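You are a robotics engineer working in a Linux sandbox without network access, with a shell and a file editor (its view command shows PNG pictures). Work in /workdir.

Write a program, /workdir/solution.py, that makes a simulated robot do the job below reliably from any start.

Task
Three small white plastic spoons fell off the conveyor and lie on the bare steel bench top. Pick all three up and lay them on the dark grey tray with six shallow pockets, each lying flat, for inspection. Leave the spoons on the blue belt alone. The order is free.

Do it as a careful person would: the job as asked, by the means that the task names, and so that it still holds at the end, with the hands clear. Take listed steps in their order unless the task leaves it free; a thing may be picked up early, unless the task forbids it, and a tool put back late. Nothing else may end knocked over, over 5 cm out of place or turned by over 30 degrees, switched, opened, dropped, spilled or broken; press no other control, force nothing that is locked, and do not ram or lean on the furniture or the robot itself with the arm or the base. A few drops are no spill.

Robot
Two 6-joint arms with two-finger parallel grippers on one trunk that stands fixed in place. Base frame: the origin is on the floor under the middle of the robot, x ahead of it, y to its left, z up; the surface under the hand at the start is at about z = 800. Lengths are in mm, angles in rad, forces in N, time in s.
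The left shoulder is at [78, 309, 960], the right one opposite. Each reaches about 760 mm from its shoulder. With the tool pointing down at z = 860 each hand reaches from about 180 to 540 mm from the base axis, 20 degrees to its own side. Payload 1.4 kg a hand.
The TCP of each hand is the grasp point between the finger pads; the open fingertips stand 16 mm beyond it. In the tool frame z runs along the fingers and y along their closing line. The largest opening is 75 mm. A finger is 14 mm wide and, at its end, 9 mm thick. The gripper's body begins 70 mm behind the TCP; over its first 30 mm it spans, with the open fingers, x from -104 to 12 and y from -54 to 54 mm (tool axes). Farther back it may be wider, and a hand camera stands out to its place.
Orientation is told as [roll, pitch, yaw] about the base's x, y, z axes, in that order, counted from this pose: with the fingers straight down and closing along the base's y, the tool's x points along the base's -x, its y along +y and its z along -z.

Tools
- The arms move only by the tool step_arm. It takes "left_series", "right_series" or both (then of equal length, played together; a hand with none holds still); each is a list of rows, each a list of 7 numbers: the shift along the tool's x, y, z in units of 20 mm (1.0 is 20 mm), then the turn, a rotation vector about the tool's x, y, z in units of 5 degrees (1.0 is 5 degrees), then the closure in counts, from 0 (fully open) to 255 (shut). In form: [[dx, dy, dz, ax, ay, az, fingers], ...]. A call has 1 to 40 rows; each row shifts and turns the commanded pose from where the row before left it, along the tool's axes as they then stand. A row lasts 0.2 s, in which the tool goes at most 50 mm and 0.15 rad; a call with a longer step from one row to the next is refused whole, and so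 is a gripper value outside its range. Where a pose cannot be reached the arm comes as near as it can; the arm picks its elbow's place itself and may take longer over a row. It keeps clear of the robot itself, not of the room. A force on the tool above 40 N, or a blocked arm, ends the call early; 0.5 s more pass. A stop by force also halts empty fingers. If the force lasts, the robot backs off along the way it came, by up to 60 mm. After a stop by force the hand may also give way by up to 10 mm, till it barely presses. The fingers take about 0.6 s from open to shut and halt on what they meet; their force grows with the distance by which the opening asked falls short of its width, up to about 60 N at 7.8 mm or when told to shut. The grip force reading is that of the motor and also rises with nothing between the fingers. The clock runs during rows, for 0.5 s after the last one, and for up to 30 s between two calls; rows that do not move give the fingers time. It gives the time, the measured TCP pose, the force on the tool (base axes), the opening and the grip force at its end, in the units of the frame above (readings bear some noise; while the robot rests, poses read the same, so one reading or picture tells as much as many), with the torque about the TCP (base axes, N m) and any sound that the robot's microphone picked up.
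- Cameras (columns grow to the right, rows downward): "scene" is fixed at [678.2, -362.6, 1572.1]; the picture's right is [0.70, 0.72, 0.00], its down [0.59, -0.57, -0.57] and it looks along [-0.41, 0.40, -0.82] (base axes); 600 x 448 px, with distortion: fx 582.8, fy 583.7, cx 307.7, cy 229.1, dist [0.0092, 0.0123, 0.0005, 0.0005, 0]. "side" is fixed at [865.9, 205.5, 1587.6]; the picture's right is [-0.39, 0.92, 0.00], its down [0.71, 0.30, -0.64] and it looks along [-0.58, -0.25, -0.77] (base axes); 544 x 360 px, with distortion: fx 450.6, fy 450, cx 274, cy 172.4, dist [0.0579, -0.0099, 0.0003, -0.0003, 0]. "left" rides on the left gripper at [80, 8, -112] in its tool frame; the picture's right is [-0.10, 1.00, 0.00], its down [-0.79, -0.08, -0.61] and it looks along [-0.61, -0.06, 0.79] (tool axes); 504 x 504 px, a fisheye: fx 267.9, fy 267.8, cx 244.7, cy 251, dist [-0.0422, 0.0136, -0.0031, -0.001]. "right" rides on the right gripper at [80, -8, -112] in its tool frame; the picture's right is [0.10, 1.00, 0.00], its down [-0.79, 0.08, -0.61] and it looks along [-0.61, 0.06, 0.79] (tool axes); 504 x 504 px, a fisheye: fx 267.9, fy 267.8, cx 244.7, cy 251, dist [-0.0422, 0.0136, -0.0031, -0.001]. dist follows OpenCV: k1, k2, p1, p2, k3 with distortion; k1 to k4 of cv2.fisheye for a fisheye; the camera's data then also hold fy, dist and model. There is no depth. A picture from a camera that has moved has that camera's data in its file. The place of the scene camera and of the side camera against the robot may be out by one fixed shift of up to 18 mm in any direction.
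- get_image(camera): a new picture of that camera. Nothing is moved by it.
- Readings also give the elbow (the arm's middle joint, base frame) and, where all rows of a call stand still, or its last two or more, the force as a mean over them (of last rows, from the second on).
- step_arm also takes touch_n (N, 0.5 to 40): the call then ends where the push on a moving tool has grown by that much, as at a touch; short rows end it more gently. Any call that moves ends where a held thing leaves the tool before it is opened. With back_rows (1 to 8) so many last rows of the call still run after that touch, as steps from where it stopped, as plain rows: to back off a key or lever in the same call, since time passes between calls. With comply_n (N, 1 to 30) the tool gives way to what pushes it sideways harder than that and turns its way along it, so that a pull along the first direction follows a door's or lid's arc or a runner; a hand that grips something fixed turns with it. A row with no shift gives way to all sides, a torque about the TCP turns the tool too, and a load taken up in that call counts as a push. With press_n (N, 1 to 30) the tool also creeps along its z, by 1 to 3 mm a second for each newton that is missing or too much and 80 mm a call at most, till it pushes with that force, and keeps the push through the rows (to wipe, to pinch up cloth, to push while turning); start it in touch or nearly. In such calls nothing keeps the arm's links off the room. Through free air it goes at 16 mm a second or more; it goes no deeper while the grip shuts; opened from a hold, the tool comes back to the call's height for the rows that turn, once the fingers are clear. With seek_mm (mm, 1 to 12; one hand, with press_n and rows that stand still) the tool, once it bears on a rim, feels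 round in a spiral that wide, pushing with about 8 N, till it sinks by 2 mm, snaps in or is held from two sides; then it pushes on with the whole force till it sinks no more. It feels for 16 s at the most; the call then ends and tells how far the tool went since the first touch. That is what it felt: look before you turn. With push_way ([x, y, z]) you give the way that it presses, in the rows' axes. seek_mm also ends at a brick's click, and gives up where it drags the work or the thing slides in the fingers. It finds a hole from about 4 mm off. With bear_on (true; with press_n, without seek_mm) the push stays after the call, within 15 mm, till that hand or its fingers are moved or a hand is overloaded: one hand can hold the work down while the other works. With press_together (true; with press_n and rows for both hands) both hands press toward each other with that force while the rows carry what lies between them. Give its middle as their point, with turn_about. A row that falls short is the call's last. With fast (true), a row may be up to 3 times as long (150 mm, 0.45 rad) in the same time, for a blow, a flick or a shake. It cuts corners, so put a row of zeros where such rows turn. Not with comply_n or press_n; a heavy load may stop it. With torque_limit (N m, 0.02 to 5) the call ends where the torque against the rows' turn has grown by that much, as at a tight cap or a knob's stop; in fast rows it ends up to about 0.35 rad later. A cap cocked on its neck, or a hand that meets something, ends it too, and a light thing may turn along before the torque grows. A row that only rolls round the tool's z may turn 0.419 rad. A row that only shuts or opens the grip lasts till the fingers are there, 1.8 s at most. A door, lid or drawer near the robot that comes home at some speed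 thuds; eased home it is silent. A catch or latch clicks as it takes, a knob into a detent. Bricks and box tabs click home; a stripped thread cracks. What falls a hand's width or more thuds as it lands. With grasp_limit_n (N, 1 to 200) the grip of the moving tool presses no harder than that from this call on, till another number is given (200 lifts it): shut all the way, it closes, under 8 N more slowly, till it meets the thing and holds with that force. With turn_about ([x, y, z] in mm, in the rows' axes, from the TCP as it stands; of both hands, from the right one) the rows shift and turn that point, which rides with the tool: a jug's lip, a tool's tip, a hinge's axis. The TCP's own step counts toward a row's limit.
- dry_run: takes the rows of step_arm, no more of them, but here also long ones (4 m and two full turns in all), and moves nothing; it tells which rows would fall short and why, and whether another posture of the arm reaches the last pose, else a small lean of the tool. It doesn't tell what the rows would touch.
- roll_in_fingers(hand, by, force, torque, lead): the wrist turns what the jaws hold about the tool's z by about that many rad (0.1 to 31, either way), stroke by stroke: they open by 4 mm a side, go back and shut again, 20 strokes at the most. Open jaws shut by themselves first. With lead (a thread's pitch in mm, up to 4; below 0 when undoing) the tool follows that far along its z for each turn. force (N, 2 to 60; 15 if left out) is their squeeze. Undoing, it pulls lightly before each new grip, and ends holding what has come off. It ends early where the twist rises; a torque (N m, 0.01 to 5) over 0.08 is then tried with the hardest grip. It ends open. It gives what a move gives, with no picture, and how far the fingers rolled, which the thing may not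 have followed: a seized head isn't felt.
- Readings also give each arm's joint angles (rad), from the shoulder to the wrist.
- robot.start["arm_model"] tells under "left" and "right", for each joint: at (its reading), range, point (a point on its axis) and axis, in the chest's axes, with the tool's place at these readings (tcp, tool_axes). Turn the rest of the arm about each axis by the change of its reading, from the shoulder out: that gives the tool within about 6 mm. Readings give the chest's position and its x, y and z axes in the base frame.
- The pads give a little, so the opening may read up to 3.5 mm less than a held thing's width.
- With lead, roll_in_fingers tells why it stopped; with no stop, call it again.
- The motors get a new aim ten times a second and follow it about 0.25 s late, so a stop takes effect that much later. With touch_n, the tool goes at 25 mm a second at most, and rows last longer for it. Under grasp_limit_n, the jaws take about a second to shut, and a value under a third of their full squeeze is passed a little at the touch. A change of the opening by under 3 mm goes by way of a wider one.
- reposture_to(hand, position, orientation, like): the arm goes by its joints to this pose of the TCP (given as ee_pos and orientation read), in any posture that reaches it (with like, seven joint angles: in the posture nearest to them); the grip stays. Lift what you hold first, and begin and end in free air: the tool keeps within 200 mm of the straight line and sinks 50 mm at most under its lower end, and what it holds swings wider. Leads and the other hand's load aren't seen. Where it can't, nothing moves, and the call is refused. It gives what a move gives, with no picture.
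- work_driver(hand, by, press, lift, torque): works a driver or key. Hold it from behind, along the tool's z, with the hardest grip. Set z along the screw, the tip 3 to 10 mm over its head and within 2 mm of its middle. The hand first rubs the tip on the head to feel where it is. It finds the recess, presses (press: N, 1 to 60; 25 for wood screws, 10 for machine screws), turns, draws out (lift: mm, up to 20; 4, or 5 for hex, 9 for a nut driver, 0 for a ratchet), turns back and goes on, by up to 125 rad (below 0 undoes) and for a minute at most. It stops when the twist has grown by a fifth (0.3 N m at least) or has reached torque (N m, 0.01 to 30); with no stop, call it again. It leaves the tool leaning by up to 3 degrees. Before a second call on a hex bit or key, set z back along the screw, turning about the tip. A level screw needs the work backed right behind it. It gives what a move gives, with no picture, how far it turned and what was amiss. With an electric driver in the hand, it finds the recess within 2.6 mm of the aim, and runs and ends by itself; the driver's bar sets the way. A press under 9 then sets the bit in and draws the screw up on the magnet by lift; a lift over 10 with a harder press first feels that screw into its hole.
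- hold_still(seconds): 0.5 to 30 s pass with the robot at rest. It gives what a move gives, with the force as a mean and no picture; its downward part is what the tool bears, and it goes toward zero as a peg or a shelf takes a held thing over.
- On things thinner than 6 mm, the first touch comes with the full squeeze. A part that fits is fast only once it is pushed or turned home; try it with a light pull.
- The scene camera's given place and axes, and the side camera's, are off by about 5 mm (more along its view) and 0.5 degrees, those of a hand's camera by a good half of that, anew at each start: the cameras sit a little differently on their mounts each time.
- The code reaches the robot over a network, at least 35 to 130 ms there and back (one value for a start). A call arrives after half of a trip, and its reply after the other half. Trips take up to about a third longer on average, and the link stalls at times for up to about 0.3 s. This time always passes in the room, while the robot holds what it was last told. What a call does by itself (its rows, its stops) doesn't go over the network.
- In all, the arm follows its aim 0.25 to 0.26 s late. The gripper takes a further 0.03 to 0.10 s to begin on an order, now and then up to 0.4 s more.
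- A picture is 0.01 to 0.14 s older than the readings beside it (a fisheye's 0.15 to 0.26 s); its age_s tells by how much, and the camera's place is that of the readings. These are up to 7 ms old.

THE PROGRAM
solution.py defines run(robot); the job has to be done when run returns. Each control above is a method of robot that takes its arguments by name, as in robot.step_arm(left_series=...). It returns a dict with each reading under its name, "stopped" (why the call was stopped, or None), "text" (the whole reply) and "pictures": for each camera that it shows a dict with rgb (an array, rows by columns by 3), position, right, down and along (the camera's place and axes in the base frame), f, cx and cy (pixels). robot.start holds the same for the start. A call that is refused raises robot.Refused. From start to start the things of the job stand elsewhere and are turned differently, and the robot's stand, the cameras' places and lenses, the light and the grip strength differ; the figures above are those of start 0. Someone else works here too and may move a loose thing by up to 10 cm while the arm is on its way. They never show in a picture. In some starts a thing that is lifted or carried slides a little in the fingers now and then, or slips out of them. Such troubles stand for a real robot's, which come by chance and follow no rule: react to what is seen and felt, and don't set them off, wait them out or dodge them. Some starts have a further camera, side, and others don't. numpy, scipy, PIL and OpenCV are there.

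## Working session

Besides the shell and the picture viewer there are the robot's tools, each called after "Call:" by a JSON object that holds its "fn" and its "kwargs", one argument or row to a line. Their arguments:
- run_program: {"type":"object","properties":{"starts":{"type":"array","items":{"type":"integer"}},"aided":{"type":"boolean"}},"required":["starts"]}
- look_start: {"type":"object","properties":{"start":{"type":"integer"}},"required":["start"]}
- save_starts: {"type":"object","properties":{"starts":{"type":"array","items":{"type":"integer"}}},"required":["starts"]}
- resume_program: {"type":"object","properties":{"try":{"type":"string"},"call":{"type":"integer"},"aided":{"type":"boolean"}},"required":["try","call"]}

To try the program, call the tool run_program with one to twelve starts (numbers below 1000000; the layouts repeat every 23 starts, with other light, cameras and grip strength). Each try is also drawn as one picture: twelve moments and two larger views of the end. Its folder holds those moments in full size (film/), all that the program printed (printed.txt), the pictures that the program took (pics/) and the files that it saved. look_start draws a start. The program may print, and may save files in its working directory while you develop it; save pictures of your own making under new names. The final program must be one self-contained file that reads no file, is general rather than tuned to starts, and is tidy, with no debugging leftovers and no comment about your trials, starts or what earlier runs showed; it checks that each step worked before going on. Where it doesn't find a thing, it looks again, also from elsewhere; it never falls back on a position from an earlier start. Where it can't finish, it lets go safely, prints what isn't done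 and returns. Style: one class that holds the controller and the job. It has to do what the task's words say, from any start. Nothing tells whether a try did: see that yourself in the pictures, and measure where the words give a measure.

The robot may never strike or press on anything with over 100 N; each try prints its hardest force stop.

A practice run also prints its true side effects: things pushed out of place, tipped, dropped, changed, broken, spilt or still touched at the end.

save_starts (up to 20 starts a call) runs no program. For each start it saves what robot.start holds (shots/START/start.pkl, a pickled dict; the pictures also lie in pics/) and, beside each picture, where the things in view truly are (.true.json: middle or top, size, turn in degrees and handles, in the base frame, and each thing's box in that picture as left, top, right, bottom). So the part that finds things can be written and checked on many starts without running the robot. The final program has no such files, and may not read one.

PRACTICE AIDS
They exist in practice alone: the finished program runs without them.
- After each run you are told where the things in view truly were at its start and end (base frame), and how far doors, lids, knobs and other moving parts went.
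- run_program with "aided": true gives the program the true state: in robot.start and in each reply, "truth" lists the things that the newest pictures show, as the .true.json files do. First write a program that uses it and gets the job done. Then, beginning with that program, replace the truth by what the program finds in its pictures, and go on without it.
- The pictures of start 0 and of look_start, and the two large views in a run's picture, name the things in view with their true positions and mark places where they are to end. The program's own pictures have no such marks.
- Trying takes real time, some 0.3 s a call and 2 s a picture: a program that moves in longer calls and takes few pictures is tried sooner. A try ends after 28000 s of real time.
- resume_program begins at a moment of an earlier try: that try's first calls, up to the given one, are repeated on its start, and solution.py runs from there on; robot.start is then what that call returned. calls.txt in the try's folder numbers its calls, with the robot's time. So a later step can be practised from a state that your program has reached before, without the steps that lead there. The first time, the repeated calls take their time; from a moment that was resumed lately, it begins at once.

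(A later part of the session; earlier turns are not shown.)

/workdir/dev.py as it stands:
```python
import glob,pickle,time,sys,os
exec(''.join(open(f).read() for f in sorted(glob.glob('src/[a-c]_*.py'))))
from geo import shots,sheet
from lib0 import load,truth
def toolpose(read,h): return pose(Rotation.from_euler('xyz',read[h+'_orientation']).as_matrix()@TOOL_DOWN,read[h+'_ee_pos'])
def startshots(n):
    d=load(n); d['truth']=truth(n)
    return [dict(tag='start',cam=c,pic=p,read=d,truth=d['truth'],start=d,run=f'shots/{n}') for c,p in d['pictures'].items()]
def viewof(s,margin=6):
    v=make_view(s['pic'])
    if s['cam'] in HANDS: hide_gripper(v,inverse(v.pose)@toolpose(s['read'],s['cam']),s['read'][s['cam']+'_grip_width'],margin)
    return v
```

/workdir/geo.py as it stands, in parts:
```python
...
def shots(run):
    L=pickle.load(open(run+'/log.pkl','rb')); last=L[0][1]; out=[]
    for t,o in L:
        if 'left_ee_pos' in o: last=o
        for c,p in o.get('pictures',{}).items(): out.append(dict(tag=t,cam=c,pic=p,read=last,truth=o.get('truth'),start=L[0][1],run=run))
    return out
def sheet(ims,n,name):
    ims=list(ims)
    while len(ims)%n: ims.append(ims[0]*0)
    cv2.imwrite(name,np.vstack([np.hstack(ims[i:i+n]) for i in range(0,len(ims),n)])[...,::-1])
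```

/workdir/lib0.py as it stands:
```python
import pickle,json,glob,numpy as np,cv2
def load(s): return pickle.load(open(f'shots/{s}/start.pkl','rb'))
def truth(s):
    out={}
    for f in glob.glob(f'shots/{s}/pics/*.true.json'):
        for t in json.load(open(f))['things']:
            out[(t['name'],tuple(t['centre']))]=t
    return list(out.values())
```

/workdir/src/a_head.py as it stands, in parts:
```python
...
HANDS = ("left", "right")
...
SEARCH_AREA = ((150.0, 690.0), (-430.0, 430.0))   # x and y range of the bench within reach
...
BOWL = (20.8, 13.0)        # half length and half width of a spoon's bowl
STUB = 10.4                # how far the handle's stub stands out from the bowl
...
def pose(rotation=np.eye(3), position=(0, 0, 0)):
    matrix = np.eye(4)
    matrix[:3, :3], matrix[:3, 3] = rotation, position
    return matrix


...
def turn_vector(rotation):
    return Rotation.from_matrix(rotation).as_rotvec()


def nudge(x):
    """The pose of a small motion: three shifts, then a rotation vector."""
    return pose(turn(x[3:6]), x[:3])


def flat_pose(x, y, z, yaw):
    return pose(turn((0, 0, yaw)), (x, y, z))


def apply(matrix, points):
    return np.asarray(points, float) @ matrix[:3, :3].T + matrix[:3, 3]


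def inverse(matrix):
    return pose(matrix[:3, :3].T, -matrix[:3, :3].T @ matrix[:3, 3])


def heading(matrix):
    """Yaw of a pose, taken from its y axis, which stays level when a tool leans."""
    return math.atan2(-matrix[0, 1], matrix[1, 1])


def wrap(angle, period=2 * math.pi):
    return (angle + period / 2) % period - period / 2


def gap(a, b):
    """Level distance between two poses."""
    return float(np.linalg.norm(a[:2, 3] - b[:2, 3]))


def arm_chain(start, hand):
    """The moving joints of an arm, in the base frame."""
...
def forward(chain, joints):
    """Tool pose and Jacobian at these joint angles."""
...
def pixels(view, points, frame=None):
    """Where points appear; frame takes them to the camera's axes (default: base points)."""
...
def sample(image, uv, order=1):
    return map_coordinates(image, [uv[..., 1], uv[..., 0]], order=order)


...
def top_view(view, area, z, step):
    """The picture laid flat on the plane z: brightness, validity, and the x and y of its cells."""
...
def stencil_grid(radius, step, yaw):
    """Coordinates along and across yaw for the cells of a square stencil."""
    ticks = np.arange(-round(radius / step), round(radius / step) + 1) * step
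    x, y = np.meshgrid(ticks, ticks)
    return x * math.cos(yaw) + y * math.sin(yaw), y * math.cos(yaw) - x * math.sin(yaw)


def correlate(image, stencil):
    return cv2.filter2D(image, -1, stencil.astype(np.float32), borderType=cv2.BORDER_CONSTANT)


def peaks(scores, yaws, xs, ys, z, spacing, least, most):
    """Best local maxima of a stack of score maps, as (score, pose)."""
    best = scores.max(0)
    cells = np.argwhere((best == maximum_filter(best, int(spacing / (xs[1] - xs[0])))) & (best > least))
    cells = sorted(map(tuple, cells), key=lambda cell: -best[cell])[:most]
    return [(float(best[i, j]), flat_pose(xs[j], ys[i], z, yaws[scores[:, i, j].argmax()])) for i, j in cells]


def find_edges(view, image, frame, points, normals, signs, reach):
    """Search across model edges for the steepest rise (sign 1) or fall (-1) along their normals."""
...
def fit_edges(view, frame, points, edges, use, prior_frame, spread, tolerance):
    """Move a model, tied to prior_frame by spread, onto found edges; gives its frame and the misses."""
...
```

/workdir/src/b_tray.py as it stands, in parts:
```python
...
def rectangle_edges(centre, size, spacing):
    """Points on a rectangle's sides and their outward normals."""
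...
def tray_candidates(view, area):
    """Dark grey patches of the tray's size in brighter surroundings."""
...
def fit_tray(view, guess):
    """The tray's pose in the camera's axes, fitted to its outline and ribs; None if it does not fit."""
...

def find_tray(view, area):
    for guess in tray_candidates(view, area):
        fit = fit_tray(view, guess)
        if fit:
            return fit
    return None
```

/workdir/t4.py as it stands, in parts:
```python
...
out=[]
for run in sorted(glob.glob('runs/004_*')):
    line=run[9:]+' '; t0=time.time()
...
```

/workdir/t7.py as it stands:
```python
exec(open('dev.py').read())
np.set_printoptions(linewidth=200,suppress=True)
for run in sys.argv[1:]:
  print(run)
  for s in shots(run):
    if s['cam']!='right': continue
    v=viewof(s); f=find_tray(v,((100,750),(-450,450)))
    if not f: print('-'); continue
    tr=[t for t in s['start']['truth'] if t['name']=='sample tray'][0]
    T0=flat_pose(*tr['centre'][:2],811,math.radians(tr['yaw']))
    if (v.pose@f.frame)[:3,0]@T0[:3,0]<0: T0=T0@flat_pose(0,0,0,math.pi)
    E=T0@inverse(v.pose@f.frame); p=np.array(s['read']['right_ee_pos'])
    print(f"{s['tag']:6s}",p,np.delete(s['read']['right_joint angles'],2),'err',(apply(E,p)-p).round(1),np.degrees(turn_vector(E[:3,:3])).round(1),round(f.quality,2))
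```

Call:
{"fn": "run_program", "kwargs": {
  "starts": [2,20],
  "aided": true
}}

```text
start 2: the program ran to its end; ended at 34 s after 38 calls; force stops 0; side effects: none; picture: runs/005_start2/film.png
truly, at the start (base frame, mm): plastic spoon middle [426.0, 174.0, 803.0], turned -16.0 degrees; sample tray middle [404.0, 67.0, 805.0], turned 170.0 degrees; plastic spoon middle [466.0, -157.0, 803.0], turned -73.0 degrees; plastic spoon middle [342.0, -206.0, 803.0], turned -46.0 degrees; sample cup middle [535.0, 350.0, 828.0], turned -90.0 degrees; measuring wheel middle [665.0, 44.0, 932.0], turned to -0.0 degrees (shut 0.0, open 360.0); encoder arm middle [681.0, 81.0, 929.0], turned to -0.0 degrees (shut 0.0, open 100.0); tare key middle [522.0, 457.0, 836.0], slid to -0.0 (shut 0.0, open 2.0); catch tray middle [604.0, -121.0, 825.0], turned -90.0 degrees; tub lid middle [660.0, 355.0, 856.0], turned -90.0 degrees
truly, at the end (base frame, mm): plastic spoon middle [426.0, 174.0, 803.0], turned -16.0 degrees; sample tray middle [404.0, 67.0, 805.0], turned 170.0 degrees; plastic spoon middle [466.0, -157.0, 803.0], turned -73.0 degrees; plastic spoon middle [342.0, -206.0, 803.0], turned -46.0 degrees; measuring wheel middle [665.0, 44.0, 932.0], turned to -0.0 degrees (shut 0.0, open 360.0); catch tray middle [604.0, -121.0, 825.0], turned -90.0 degrees; sample cup middle [535.0, 350.0, 828.0], turned -90.0 degrees; encoder arm middle [681.0, 81.0, 929.0], turned to -0.0 degrees (shut 0.0, open 100.0); tare key middle [522.0, 457.0, 836.0], slid to -0.0 (shut 0.0, open 2.0); plastic spoon middle [717.0, -109.0, 903.0], turned -125.0 degrees; bench scale middle [590.0, 500.0, 821.0], turned -90.0 degrees; tub lid middle [660.0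, 355.0, 856.0], turned -90.0 degrees; batch tub middle [660.0, 355.0, 829.0], turned -90.0 degrees
truly, parts that move: measuring wheel turns from 0 (shut) to 360 (open) degrees: -0 at the start, -0 to -0 on the way, -0 at the end; encoder arm turns from 0 (shut) to 100 (open) degrees: -0 at the start, -0 to -0 on the way, -0 at the end; tare key slides from 0 (shut) to 2 (open) mm: -0 at the start, -0 to -0 on the way, -0 at the end

start 20: the program ran to its end; ended at 36 s after 38 calls; force stops 0; side effects: none; picture: runs/005_start20/film.png
truly, at the start (base frame, mm): plastic spoon middle [573.0, 139.0, 803.0], turned -156.0 degrees; sample tray middle [386.0, 27.0, 805.0], turned 179.0 degrees; plastic spoon middle [486.0, -189.0, 803.0], turned -20.0 degrees; plastic spoon middle [364.0, -284.0, 803.0], turned 148.0 degrees; tare key middle [562.0, 439.0, 836.0], slid to -0.0 (shut 0.0, open 2.0); sample cup middle [575.0, 332.0, 828.0], turned -90.0 degrees; bench scale middle [630.0, 482.0, 821.0], turned -90.0 degrees; catch tray middle [654.0, -171.0, 825.0], turned -90.0 degrees; batch card middle [580.0, 657.0, 801.0], turned -86.0 degrees
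truly, at the end (base frame, mm): plastic spoon middle [573.0, 139.0, 803.0], turned -156.0 degrees; sample tray middle [386.0, 27.0, 805.0], turned 179.0 degrees; plastic spoon middle [486.0, -189.0, 803.0], turned -20.0 degrees; plastic spoon middle [364.0, -284.0, 803.0], turned 148.0 degrees; catch tray middle [654.0, -171.0, 825.0], turned -90.0 degrees; tare key middle [562.0, 439.0, 836.0], slid to -0.0 (shut 0.0, open 2.0); sample cup middle [575.0, 332.0, 828.0], turned -90.0 degrees; measuring wheel middle [715.0, -6.0, 932.0], turned to -0.0 degrees (shut 0.0, open 360.0); encoder arm middle [731.0, 31.0, 929.0], turned to -0.0 degrees (shut 0.0, open 100.0); bench scale middle [630.0, 482.0, 821.0], turned -90.0 degrees; plastic spoon middle [767.0, -159.0, 903.0], turned -125.0 degrees
truly, parts that move: tare key slides from 0 (shut) to 2 (open) mm: -0 at the start, -0 to -0 on the way, -0 at the end; measuring wheel turns from 0 (shut) to 360 (open) degrees: -0 at the start, -0 to -0 on the way, -0 at the end; encoder arm turns from 0 (shut) to 100 (open) degrees: -0 at the start, -0 to -0 on the way, -0 at the end
```

```bash
cd /workdir; python3 t7.py runs/005_*
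```

```text
runs/005_start2
start  [ 245.1 -115.4 1022.6] [0.675 0.101 1.552 1.496 1.566 0.672] err [-7.6 12.8 10.1] [ 2.9 -4.7  0.4] 0.89
down   [367.7  38.6 888.2] [0.86  0.665 1.29  0.988 1.866 1.009] err [-10.   15.9  12. ] [ 3.6 -4.3  0.2] 0.98
down+  [367.6  38.6 888. ] [0.86  0.665 1.29  0.988 1.866 1.009] err [-9.9 15.9 12. ] [ 3.6 -4.3  0.1] 0.99
low    [367.4  38.3 857.4] [0.86  0.693 1.365 0.89  1.866 1.009] err [-9.9 16.1 12.1] [ 3.4 -4.2  0.1] 0.96
low+   [367.4  38.2 857.2] [0.86  0.693 1.365 0.89  1.866 1.009] err [-9.8 16.1 12. ] [ 3.4 -4.3  0.2] 0.95
up     [365.7  34.3 871.6] [0.859 0.693 1.304 0.981 1.866 1.007] err [-10.7  16.7  10.9] [ 3.4 -4.3  0.3] 0.98
up+    [365.9  34.4 871.9] [0.859 0.693 1.304 0.981 1.866 1.007] err [-10.7  16.7  11. ] [ 3.4 -4.3  0.3] 0.98
out    [395.7  70.1 882.9] [0.86  0.887 0.925 1.141 1.866 1.009] err [-12.   16.3  12.3] [ 3.6 -4.3  0.4] 0.98
out+   [395.9  70.  883.1] [0.859 0.887 0.925 1.141 1.866 1.009] err [-11.5  16.9  11.8] [ 3.5 -4.3  0.4] 0.99
in     [369.6  38.3 876. ] [0.857 0.696 1.283 0.983 1.866 1.005] err [-10.8  16.9  11.5] [ 3.4 -4.4  0.3] 0.97
in+    [369.6  38.2 875.9] [0.857 0.696 1.283 0.983 1.866 1.005] err [-10.8  16.9  11.5] [ 3.4 -4.3  0.3] 0.96
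d5     [368.1  37.3 872. ] [0.859 0.696 1.3   0.97  1.866 1.005] err [-10.6  16.5  11.5] [ 3.4 -4.3  0.3] 0.98
d5     [367.7  37.1 869. ] [0.859 0.695 1.312 0.956 1.866 1.005] err [-10.2  16.5  11.4] [ 3.5 -4.3  0.3] 0.97
d10    [367.9  38.9 864. ] [0.86  0.695 1.335 0.925 1.866 1.005] err [-9.8 16.  11.8] [ 3.4 -4.4  0.1] 0.97
d10    [368.6  39.5 855.8] [0.86  0.7   1.361 0.887 1.866 1.007] err [-9.8 15.8 11.9] [ 3.4 -4.4  0.1] 0.94
u5     [368.   39.1 855.9] [0.86  0.7   1.361 0.888 1.866 1.007] err [-9.7 16.  11.8] [ 3.3 -4.3  0.1] 0.92
u5     [365.7  35.9 856. ] [0.86  0.7   1.358 0.909 1.866 1.007] err [-10.1  16.   11.2] [ 3.4 -4.3  0.2] 0.94
u10    [365.2  35.1 861.7] [0.86  0.7   1.335 0.941 1.866 1.007] err [-10.   16.2  11.2] [ 3.4 -4.3  0.2] 0.93
u10    [365.3  34.8 870.6] [0.86  0.696 1.304 0.981 1.866 1.005] err [-10.2  16.   10.8] [ 3.4 -4.3  0.2] 0.98
runs/005_start20
start  [ 303.6 -157.4 1025.9] [0.457 0.147 1.478 1.456 1.566 0.457] err [  3.8 -12.4   1.2] [-2.2  6.6 -2.7] 0.97
-
-
-
-
-
-
out    [378.6  27.7 881.4] [0.824 0.649 1.344 0.904 1.824 0.808] err [  7.5 -21.9  -4.6] [-4.   5.4 -2.5] 1.0
out+   [378.6  27.9 881.5] [0.824 0.649 1.344 0.904 1.824 0.81 ] err [  7.5 -21.9  -4.6] [-4.   5.3 -2.5] 1.0
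-
-
-
-
-
-
-
-
-
-
```

```bash
cd /workdir; cat > t5.py <<'E'
exec(open('dev.py').read())
ims=[]
for run,tag,cam,k in [('005_start20','down','right',0),('005_start20','low','right',0),('004_start4','tray','left',1),('004_start9','tray','left',0)]:
    s=[s for s in shots(f'runs/{run}') if s['tag']==tag and s['cam']==cam][k]
    v=viewof(s); im=s['pic']['rgb'].copy(); im[v.clear==0,0]=120
    C=tray_candidates(v,((100,750),(-450,450)))
    for i,g in enumerate(C[:2]):
        P=apply(g,rectangle_edges((0,0),TRAY_SIZE,4)[0])
        for u in pixels(v,P): cv2.circle(im,tuple(np.round(u).astype(int)),1,[(0,255,0),(255,255,0)][i],-1)
    print(run,cam,[(g[:2,3],round(math.degrees(heading(g)))) for g in C])
    ims.append(im[:380])
sheet(ims,4,'v/a.png')
E
python3 t5.py
```

```text
005_start20 right [(array([368.,  70.]), 90), (array([424.,  66.]), 95), (array([ 648., -250.]), 45), (array([ 612., -430.]), 0), (array([668., -22.]), 110)]
005_start20 right [(array([364.,  66.]), 90), (array([428.,  66.]), 95), (array([ 640., -250.]), 45), (array([ 612., -430.]), 0)]
004_start4 left [(array([264., -94.]), 75), (array([140., -18.]), 65)]
004_start9 left [(array([ 380., -138.]), 175), (array([ 732., -206.]), 85)]
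```

View /workdir/v/a.png

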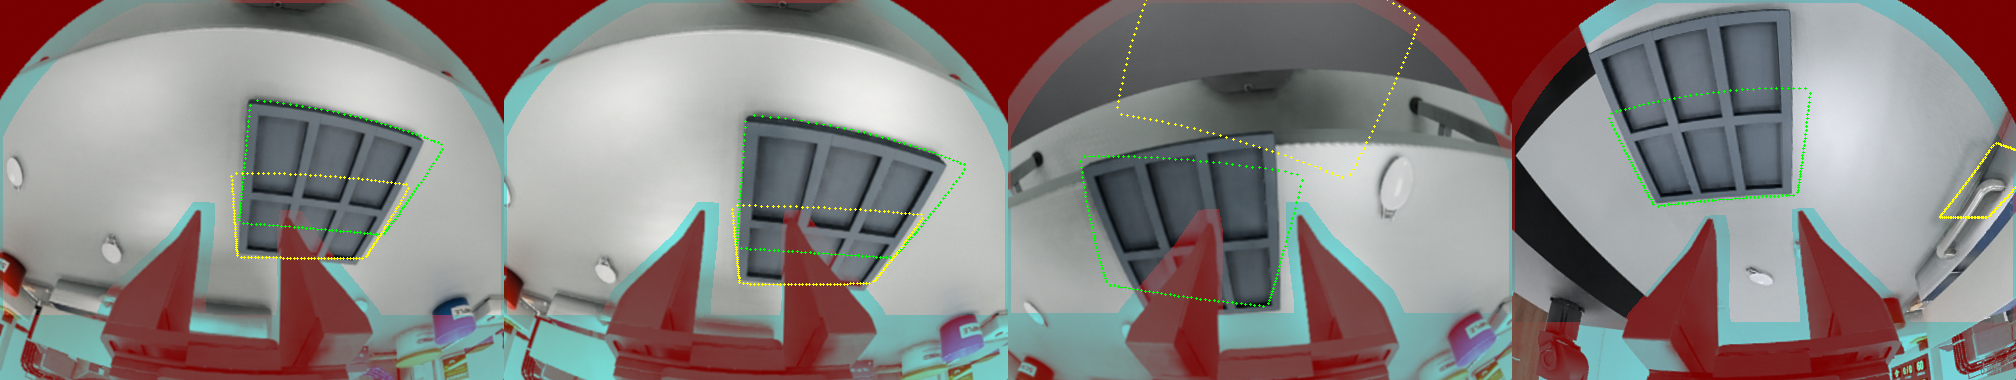

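```bash
cd /workdir; python3 - <<'E'
s=open('src/b_tray.py').read()
s=s[:s.index('def find_tray')]+'''def find_tray(view, area):
    for guess in tray_candidates(view, area):
        for variant in ((0, 0, 0, 0), (0, 0, 0, math.pi / 2), (0, 16, 0, math.pi / 2), (0, -16, 0, math.pi / 2)):
            fit = fit_tray(view, guess @ flat_pose(*variant))
            if fit:
                return fit
    return None
'''
open('src/b_tray.py','w').write(s)
E
python3 t7.py runs/005_start20 | cut -c1-8,60-
cat >> dev.py <<'E'
def calibrated(run):
    """shots of a run with hand cameras corrected through the joint model, in the true frame"""
    S=shots(run); F=pickle.load(open('fits.pkl','rb')); out=[]
    for h in HANDS:
        O=[f for f in F if f['run']==run and f['cam']==h and f['q']>.88 and f['n']>150]
        ch=arm_chain(S[0]['start'],h); tr=[t for t in S[0]['start']['truth'] if t['name']=='sample tray'][0]
        T0=flat_pose(*tr['centre'][:2],811,math.radians(tr['yaw']))
        def cor(x,read,P):
            q=np.array(read[h+'_joint angles'])[ch.used]
            return nudge([*x[6:9],0,0,0])@forward(ch,q+x[:6])[0]@inverse(forward(ch,q)[0])@P
        def errs(x):
            o_=[]
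            for o in O:
                W=cor(x,o['read'],o['pose'])@o['frame']
                if W[:3,0]@T0[:3,0]<0: W=W@flat_pose(0,0,0,math.pi)
                o_.append(np.r_[W[:3,3]-T0[:3,3],np.degrees(turn_vector(W[:3,:3]@T0[:3,:3].T))]/[1,1,1,.3,.3,.4])
            return np.ravel(o_)
        sp=np.r_[.015,.02,.02,.05,.04,.05,5,5,5]
        x=least_squares(lambda x:np.r_[errs(x),x/sp],np.zeros(9),x_scale=sp,loss='soft_l1',f_scale=1.5).x if O else np.zeros(9)
        for s in S:
            if s['cam']==h:
                s['view']=viewof(s); s['view'].pose=cor(x,s['read'],s['view'].pose)
    for s in S:
        if 'view' not in s: s['view']=viewof(s)
    return S
def patch(v,P,z,size=(70,44),res=.25,img=None):
    a,b=np.meshgrid(np.arange(-size[0]/2,size[0]/2,res),np.arange(-size[1]/2,size[1]/2,res))
    X=apply(P,np.stack([a,b,a*0],-1)); X[...,2]=z
    uv=pixels(v,X).astype(np.float32); return cv2.remap(v.grey if img is None else img,uv,None,cv2.INTER_CUBIC)
E
cat > t8.py <<'E'
exec(open('dev.py').read())
ims=[]
for run in sorted(glob.glob('runs/004_*')):
    for s in calibrated(run):
        if s['tag']=='spoon' and s['read'][s['cam']+'_ee_pos'][2]<860:
            p=np.array(s['read'][s['cam']+'_ee_pos'])
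            T=[t for t in s['truth'] if t['name']=='plastic spoon' and np.linalg.norm(p[:2]-t['centre'][:2])<20]
            if not T: continue
            t=T[0]; im=patch(s['view'],flat_pose(*t['centre'],math.radians(t['yaw'])),805.5,img=s['pic']['rgb'])
            for x in range(0,280,40): cv2.line(im,(x+20,0),(x+20,4),(255,0,0))
            cv2.drawMarker(im,(140,88),(255,0,0),0,9)
            ims.append(im)
sheet(ims,6,'v/a.png')
E
python3 t8.py
```

```text
runs/005
start  [6 0.457] err [  3.8 -12.4   1.2] [-2.2  6.6 -2.7] 0.97
down   [.813] err [  7.4 -22.4  -4.9] [-3.9  5.2 -2.6] 1.0
down+  [.813] err [  7.4 -22.3  -4.9] [-3.9  5.2 -2.6] 1.0
low    [.812] err [  7.1 -22.1  -4.7] [-4.   5.3 -2.5] 0.98
low+   [.812] err [  7.1 -22.   -4.7] [-4.   5.3 -2.4] 0.98
up     [.815] err [  6.7 -22.   -5.3] [-4.   5.3 -2.6] 0.99
up+    [.815] err [  6.7 -22.   -5.3] [-4.   5.3 -2.5] 0.99
out    [.808] err [  7.5 -21.9  -4.6] [-4.   5.4 -2.5] 1.0
out+   [.81 ] err [  7.5 -21.9  -4.6] [-4.   5.3 -2.5] 1.0
in     [.815] err [  6.8 -22.4  -4.9] [-4.   5.2 -2.6] 0.99
in+    [.815] err [  6.8 -22.4  -4.8] [-3.9  5.3 -2.6] 0.99
d5     [.815] err [  6.4 -21.5  -4.8] [-4.   5.3 -2.4] 0.99
d5     [.815] err [  6.1 -21.   -5. ] [-4.   5.3 -2.4] 0.99
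d10    [.815] err [  6.4 -21.2  -4.5] [-4.   5.3 -2.3] 0.99
d10    [.815] err [  6.3 -21.4  -4.6] [-4.   5.3 -2.4] 0.97
u5     [.813] err [  6.  -21.   -4.7] [-4.   5.3 -2.3] 0.98
u5     [.813] err [  6.1 -21.3  -4.9] [-4.   5.3 -2.3] 0.98
u10    [.813] err [  6.5 -21.3  -4.7] [-4.1  5.3 -2.4] 0.99
u10    [.813] err [  5.8 -20.8  -4.9] [-4.   5.3 -2.4] 0.99
```

View /workdir/v/a.png

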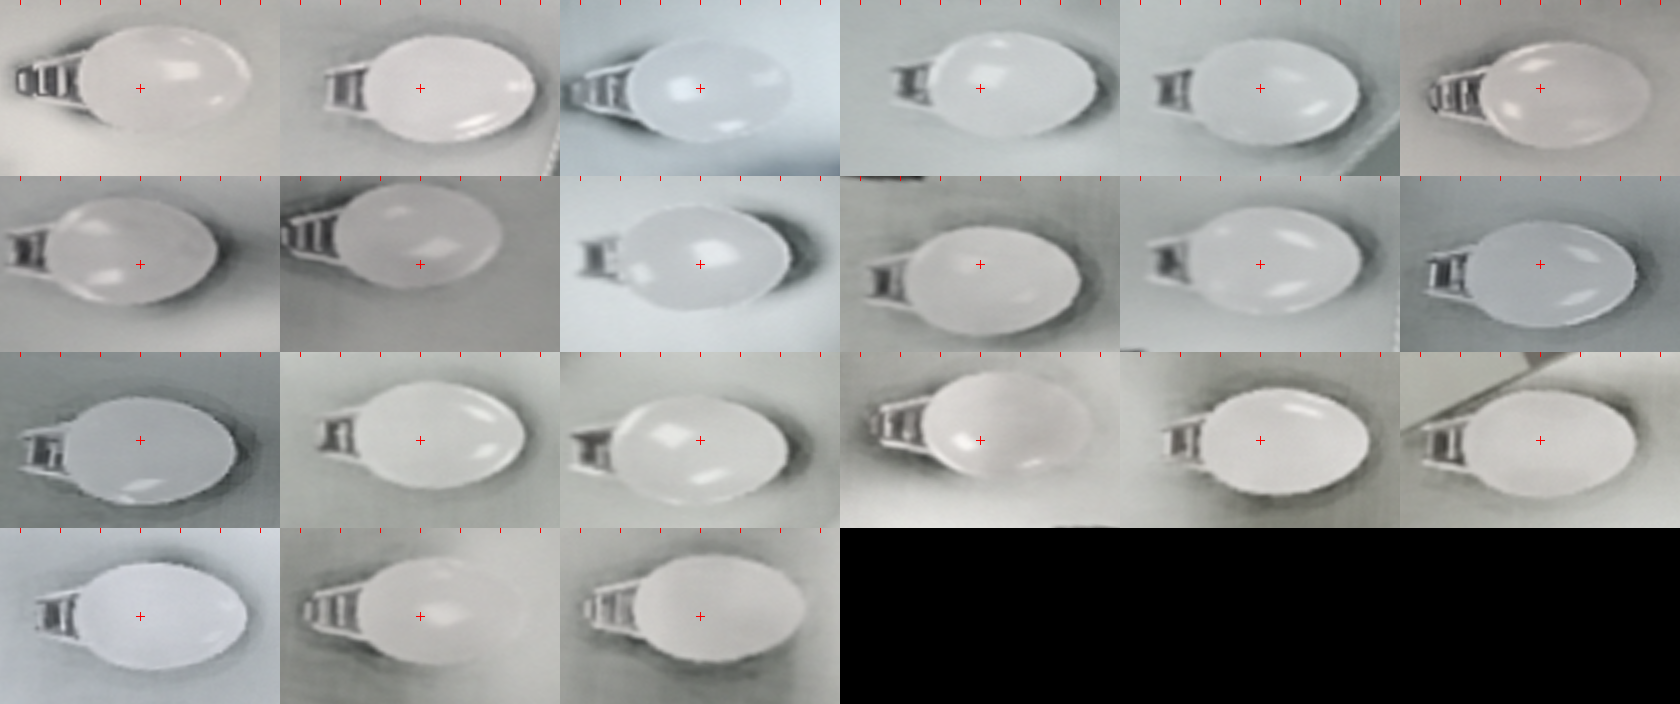

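```bash
cd /workdir; sed -i 's/^BOWL = .*/BOWL = (21.0, 13.0)        # half length and half width of a spoon'"'"'s bowl/; s/^STUB = .*/STUB = 10.0                # how far the handle'"'"'s stub stands out from the bowl/' src/a_head.py; cat > src/c_spoon.py <<'E'


# ---------------------------------------------------------------- spoons
# A spoon's pose has its origin in the middle of the bowl's rim and its x axis away from the stub.

def spoon_candidates(view, area, z, least=0.3, most=8):
    """Pale ovals with a ribbed stub at one end, in plain surroundings, as (score, pose)."""
    step = 1.5
    grey, clear, xs, ys = top_view(view, [(low - 45, high + 45) for low, high in area], z, step)
    clear = cv2.erode(clear, np.ones((3, 3), np.uint8))
    level = cv2.GaussianBlur(np.log(grey + 15), (0, 0), 0.6)
    slope = [cv2.Sobel(level, -1, dx, 1 - dx) / (8 * step) for dx in (1, 0)]
    steepness = np.hypot(*slope)
    slope = [part * clear / (steepness + 0.006) for part in slope]
    disc = cv2.getStructuringElement(cv2.MORPH_ELLIPSE, (7, 7))
    marks = np.maximum(cv2.morphologyEx(level, cv2.MORPH_BLACKHAT, disc) - 0.015, 0)
    marks = marks * clear / (marks + 0.07)
    busy = np.clip(steepness / 0.02 - 0.25, 0, 1) * clear

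    def mean(image, stencil):
        return correlate(image, stencil / stencil.sum())

    yaws, scores = [], []
    for yaw in np.arange(0, math.pi, math.pi / 18):
        u, v = stencil_grid(42, step, yaw)
        nu, nv = u / BOWL[0] ** 2, v / BOWL[1] ** 2
        norm = np.hypot(nu, nv) + 1e-9
        radius = np.hypot(u / BOWL[0], v / BOWL[1])
        outside = (radius - 1) * np.maximum(radius, 1e-3) / norm
        rim = np.exp(-0.5 * (outside / 0.8) ** 2) * (radius > 0.5)
        rim /= rim.sum()
        normal = ((nu * math.cos(yaw) - nv * math.sin(yaw)) / norm, (nu * math.sin(yaw) + nv * math.cos(yaw)) / norm)
        oval = -sum(correlate(part, rim * axis) for part, axis in zip(slope, normal))
        oval /= np.maximum(correlate(clear, rim), 0.8)
        plain = mean(marks, radius < 0.8) + 0.5 * mean(busy, (outside > 9) & (outside < 20) & (abs(v) > 9))
        for end in (1, -1):
            stub = mean(marks, (abs(end * u + BOWL[0] + STUB / 2) < 3.5) & (abs(v) < 4))
            yaws.append(yaw if end > 0 else yaw - math.pi)
            scores.append(oval + 0.6 * np.minimum(stub, oval) - plain)
    found = peaks(np.array(scores), yaws, xs, ys, z, 36, least, 3 * most)
    return [(score, place) for score, place in found
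            if all(low <= place[i, 3] <= high for i, (low, high) in enumerate(area))][:most]


def fit_bowl(view, guess, spread):
    """The bowl's pose in the camera's axes, fitted to its rim, and the share of the rim that fits."""
    angle = np.linspace(-2.7, 2.7, 72)
    points = np.c_[BOWL[0] * np.cos(angle), BOWL[1] * np.sin(angle), np.zeros_like(angle)]
    normals = points / (BOWL[0] ** 2, BOWL[1] ** 2, 1)
    normals /= np.linalg.norm(normals, axis=1, keepdims=True)
    prior = frame = guess
    level = np.log(view.grey + 15)
    scale = view.focal[0] / np.linalg.norm(frame[:3, 3])
    for reach in (3.0, 2.0, 1.2, 1.0):
        edges = find_edges(view, level, frame, points, normals, -1, max(2, round(reach * scale)))
        use = edges.seen & (edges.strength > 0.015)
        if use.sum() < 20:
            return guess, 0.0
        frame, misses = fit_edges(view, frame, points, edges, use, prior, np.array(spread), max(0.4, reach * scale / 5))
    return frame, float(np.sum(abs(misses) < 0.8) / max(edges.seen.sum(), 50))
E
cat > t9.py <<'E'
exec(open('dev.py').read())
rec=[];t0=time.time()
def ev(s,v,tol):
    if s['run'].startswith('shots'): T=[t for t in s['truth'] if t['name']=='plastic spoon' and t['centre'][2]<820]
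    else: T=[t for t in s['truth'] if t['name']=='plastic spoon' and t['centre'][2]<820]
    C=spoon_candidates(v,SEARCH_AREA,805.5,0.1,10)
    B=[flat_pose(*t['centre'][:2],805.5,math.radians(t['yaw']))@flat_pose(5,0,0,0) for t in T]; used=set()
    for b in B:
        uv=pixels(v,apply(b,[(21,0,0),(-28,0,0),(0,13,0),(0,-13,0),(0,0,0)]))
        if not sample(v.clear,uv,0).all(): continue
        c=[(sc,p) for sc,p in C if gap(p,b)<tol]
        sc,p=c[0] if c else (0,b)
        fr,q=fit_bowl(v,inverse(v.pose)@p,(4,4,3,.01,.01,.2))
        rec.append(dict(true=1,sc=sc,q=q,cam=s['cam'],tag=s['tag'],run=s['run'],dist=np.linalg.norm(v.pose[:3,3]-b[:3,3]),dy=math.degrees(wrap(heading(v.pose@fr)-heading(b))),e=gap(v.pose@fr,b),im=patch(v,p,805.5,(90,60),.5,s['pic']['rgb'])))
    for sc,p in C:
        if all(gap(p,b)>=tol for b in B):
            fr,q=fit_bowl(v,inverse(v.pose)@p,(4,4,3,.01,.01,.2))
            rec.append(dict(true=0,sc=sc,q=q,cam=s['cam'],tag=s['tag'],run=s['run'],xy=p[:2,3],dist=np.linalg.norm(v.pose[:3,3]-p[:3,3]),im=patch(v,p,805.5,(90,60),.5,s['pic']['rgb'])))
for n in range(23):
    for s in startshots(n):
        if s['cam'] not in HANDS: ev(s,viewof(s),40)
for run in sorted(glob.glob('runs/004_*')):
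    for s in calibrated(run):
        if s['cam'] in HANDS and s['tag']!='tray': ev(s,s['view'],25)
pickle.dump(rec,open('rec.pkl','wb')); print(time.time()-t0)
E
cat > t10.py <<'E'
import pickle,numpy as np,cv2
from geo import sheet
R=pickle.load(open('rec.pkl','rb'))
for name,sel in [('scene',lambda r:r['cam']=='scene'),('side',lambda r:r['cam']=='side'),('hand<230',lambda r:r['cam'] in('left','right') and r['dist']<230),('hand<400',lambda r:r['cam'] in('left','right') and 230<=r['dist']<400),('handfar',lambda r:r['cam'] in('left','right') and r['dist']>=400)]:
    T=[r for r in R if sel(r) and r['true']]; F=[r for r in R if sel(r) and not r['true']]
    print(name,len(T),'score pct',np.percentile([r['sc'] for r in T],[0,5,10,25,50]).round(2),'q',np.percentile([r['q'] for r in T],[0,5,10,25,50]).round(2),'flip',sum(abs(r['dy'])>90 for r in T),'dy',np.percentile([abs((r['dy']+90)%180-90) for r in T],[50,90,100]).round(1),'false',np.sort([r['sc'] for r in F])[::-1][:10].round(2))
def lab(r):
    im=r['im'].copy(); cv2.putText(im,f"{r['sc']:.2f} q{r['q']:.2f} {r['cam'][:2]} {r['dist']:.0f}",(2,12),0,.4,(255,0,0)); return im
T=sorted([r for r in R if r['true'] and (r['dist']<400 or r['cam']=='scene')],key=lambda r:r['sc'])[:20]; F=sorted([r for r in R if not r['true']],key=lambda r:-r['sc'])[:20]
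sheet([lab(r) for r in T+F],10,'v/a.png')
E
python3 t9.py; python3 t10.py
```

```text
509.53557682037354
scene 69 score pct [0.   0.   0.   0.66 1.06] q [0.   0.   0.   0.61 0.99] flip 8 dy [ 0.8  3.1 21. ] false [0.97 0.92 0.85 0.82 0.82 0.82 0.81 0.81 0.8  0.76]
side 69 score pct [0.   0.   0.   0.65 0.98] q [0.   0.   0.   0.64 0.99] flip 4 dy [ 1.3  4.5 11.5] false [1.   0.96 0.93 0.92 0.85 0.83 0.83 0.82 0.82 0.81]
hand<230 55 score pct [0.   0.5  0.74 0.95 1.13] q [0.   0.17 0.58 0.77 0.89] flip 12 dy [ 0.6  3.6 36. ] false [1.26 0.92 0.87 0.85 0.85 0.84 0.82 0.81 0.79 0.79]
hand<400 62 score pct [0.   0.   0.05 0.94 1.04] q [0.   0.34 0.56 0.86 0.97] flip 6 dy [ 0.7  3.7 29.4] false [0.96 0.92 0.9  0.9  0.88 0.88 0.88 0.87 0.87 0.86]
handfar 49 score pct [0.   0.37 0.98 1.04 1.1 ] q [0.   0.52 0.98 1.   1.  ] flip 4 dy [1.3 3.5 9.9] false [0.99 0.99 0.95 0.9  0.85 0.82 0.82 0.81 0.81 0.8 ]
```

View /workdir/v/a.png

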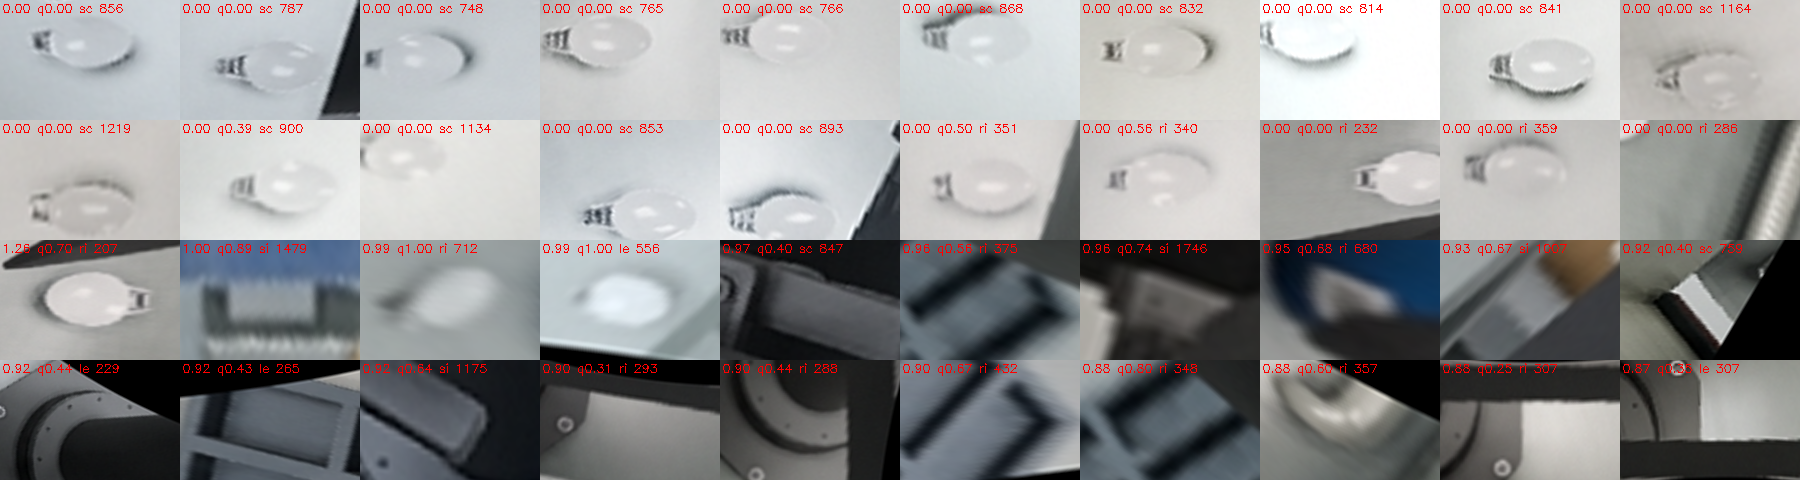

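```bash
cd /workdir; python3 - <<'E'
s=open('src/c_spoon.py').read()
a=s.index('def spoon_candidates'); b=s.index('def fit_bowl')
s=s[:a]+'''def bowl_rim(count, opening=0.0):
    """Points round the bowl's rim, leaving out an opening at the stub, and their outward normals."""
    angle = np.linspace(opening - math.pi, math.pi - opening, count)
    points = np.c_[BOWL[0] * np.cos(angle), BOWL[1] * np.sin(angle), np.zeros(count)]
    normals = points / (BOWL[0] ** 2, BOWL[1] ** 2, 1)
    return points, normals / np.linalg.norm(normals, axis=1, keepdims=True)


def spoon_candidates(view, area, z, on_bench=True):
    """Pale ovals with a ribbed stub at one end, as (score, pose); on_bench asks for bare steel round them."""
    step, border = 1.5, 32
    grey, clear, xs, ys = top_view(view, [(low - border * step, high + border * step) for low, high in area], z, step)
    clear = cv2.erode(clear, np.ones((3, 3), np.uint8))
    level = cv2.GaussianBlur(np.log(grey + 15), (0, 0), 0.6)
    slope_x, slope_y = (cv2.Sobel(level, -1, dx, 1 - dx) / (8 * step) for dx in (1, 0))
    steepness = np.hypot(slope_x, slope_y) + 1e-6
    edge = clear * steepness / (steepness + 0.004)
    disc = cv2.getStructuringElement(cv2.MORPH_ELLIPSE, (7, 7))
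    marks = np.maximum(cv2.morphologyEx(level, cv2.MORPH_BLACKHAT, disc) - 0.015, 0)
    marks = cv2.blur(marks * clear / (marks + 0.07), (5, 5))

    steel = np.percentile(view.grey[view.clear > 0], 70)
    radius = np.hypot(*stencil_grid(46, step, 0))
    core, ring = radius < 10, (radius > 32) & (radius < 46)
    pale = np.clip(grey / steel / 0.2 - 2.5, 0, 1) * clear
    penalty = correlate(1 - pale + marks, core / core.sum())
    if on_bench:
        bare = correlate(pale * (steepness < 0.009), ring) / np.maximum(correlate(clear, ring), 0.4 * ring.sum())
        penalty += 2 * np.maximum(0.65 - bare, 0)

    def shifted(image, point):
        dx, dy = (border + round(value / step) for value in point[:2])
        return image[dy:dy + grey.shape[0] - 2 * border, dx:dx + grey.shape[1] - 2 * border]

    inward = np.arctan2(-slope_y, -slope_x)
    facing = [cv2.GaussianBlur(edge * (np.maximum(np.cos(inward - k * math.pi / 12), 0) ** 6), (0, 0), 0.6)
              for k in range(24)]
    points, normals = bowl_rim(37)
    yaws, scores = [], []
    for yaw in np.arange(0, math.pi, math.pi / 24):
        turned = flat_pose(0, 0, 0, yaw)
        bins = np.round((np.arctan2(normals[:, 1], normals[:, 0]) + yaw) / (math.pi / 12)).astype(int) % 24
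        rim = apply(turned, points[1:])
        oval = sum(shifted(facing[k], point) for k, point in zip(bins[1:], rim))
        oval /= np.maximum(sum(shifted(clear, point) for point in rim), 0.8 * len(rim))
        for end in (1, -1):
            stub = shifted(marks, apply(turned, (-end * (BOWL[0] + STUB / 2), 0, 0)))
            yaws.append(yaw if end > 0 else yaw - math.pi)
            scores.append(oval + np.minimum(0.5 * stub, oval) - shifted(penalty, (0, 0)))
    return peaks(np.array(scores), yaws, xs[border:], ys[border:], z, 36, 0.2, 8)


'''+s[b:]
s=s.replace('''    angle = np.linspace(-2.7, 2.7, 72)
    points = np.c_[BOWL[0] * np.cos(angle), BOWL[1] * np.sin(angle), np.zeros_like(angle)]
    normals = points / (BOWL[0] ** 2, BOWL[1] ** 2, 1)
    normals /= np.linalg.norm(normals, axis=1, keepdims=True)
''','''    points, normals = bowl_rim(72, 0.45)
''')
open('src/c_spoon.py','w').write(s)
s=open('t9.py').read().replace(',805.5,0.1,10)',',805.5)').replace("if all(gap(p,b)>=tol for b in B)","if all(gap(p,b)>=55 for b in B)")
open('t9.py','w').write(s)
E
python3 t9.py; python3 t10.py
```

```text
225.31963682174683
scene 69 score pct [0.   0.52 0.57 0.71 0.96] q [0.   0.35 0.42 0.6  0.99] flip 9 dy [ 1.2  6.2 31. ] false [0.88 0.83 0.82 0.7  0.69 0.67 0.65 0.65 0.64 0.62]
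side 69 score pct [0.   0.   0.   0.66 0.89] q [0.   0.   0.31 0.62 0.99] flip 1 dy [ 1.5  6.2 13.3] false [0.84 0.84 0.83 0.8  0.78 0.72 0.7  0.7  0.7  0.69]
hand<230 55 score pct [0.   0.63 0.75 0.89 1.05] q [0.   0.41 0.59 0.75 0.88] flip 7 dy [ 0.5  2.3 31.5] false [0.69 0.67 0.66 0.63 0.61 0.59 0.59 0.59 0.56 0.55]
hand<400 62 score pct [0.   0.59 0.64 0.86 0.99] q [0.   0.45 0.61 0.84 0.97] flip 2 dy [ 0.7  4.7 27.1] false [0.67 0.67 0.62 0.62 0.61 0.61 0.6  0.58 0.58 0.58]
handfar 49 score pct [0.   0.34 0.87 0.92 0.99] q [0.   0.53 0.98 1.   1.  ] flip 1 dy [ 1.3  3.7 11.7] false [0.63 0.62 0.61 0.59 0.59 0.59 0.59 0.58 0.57 0.57]
```

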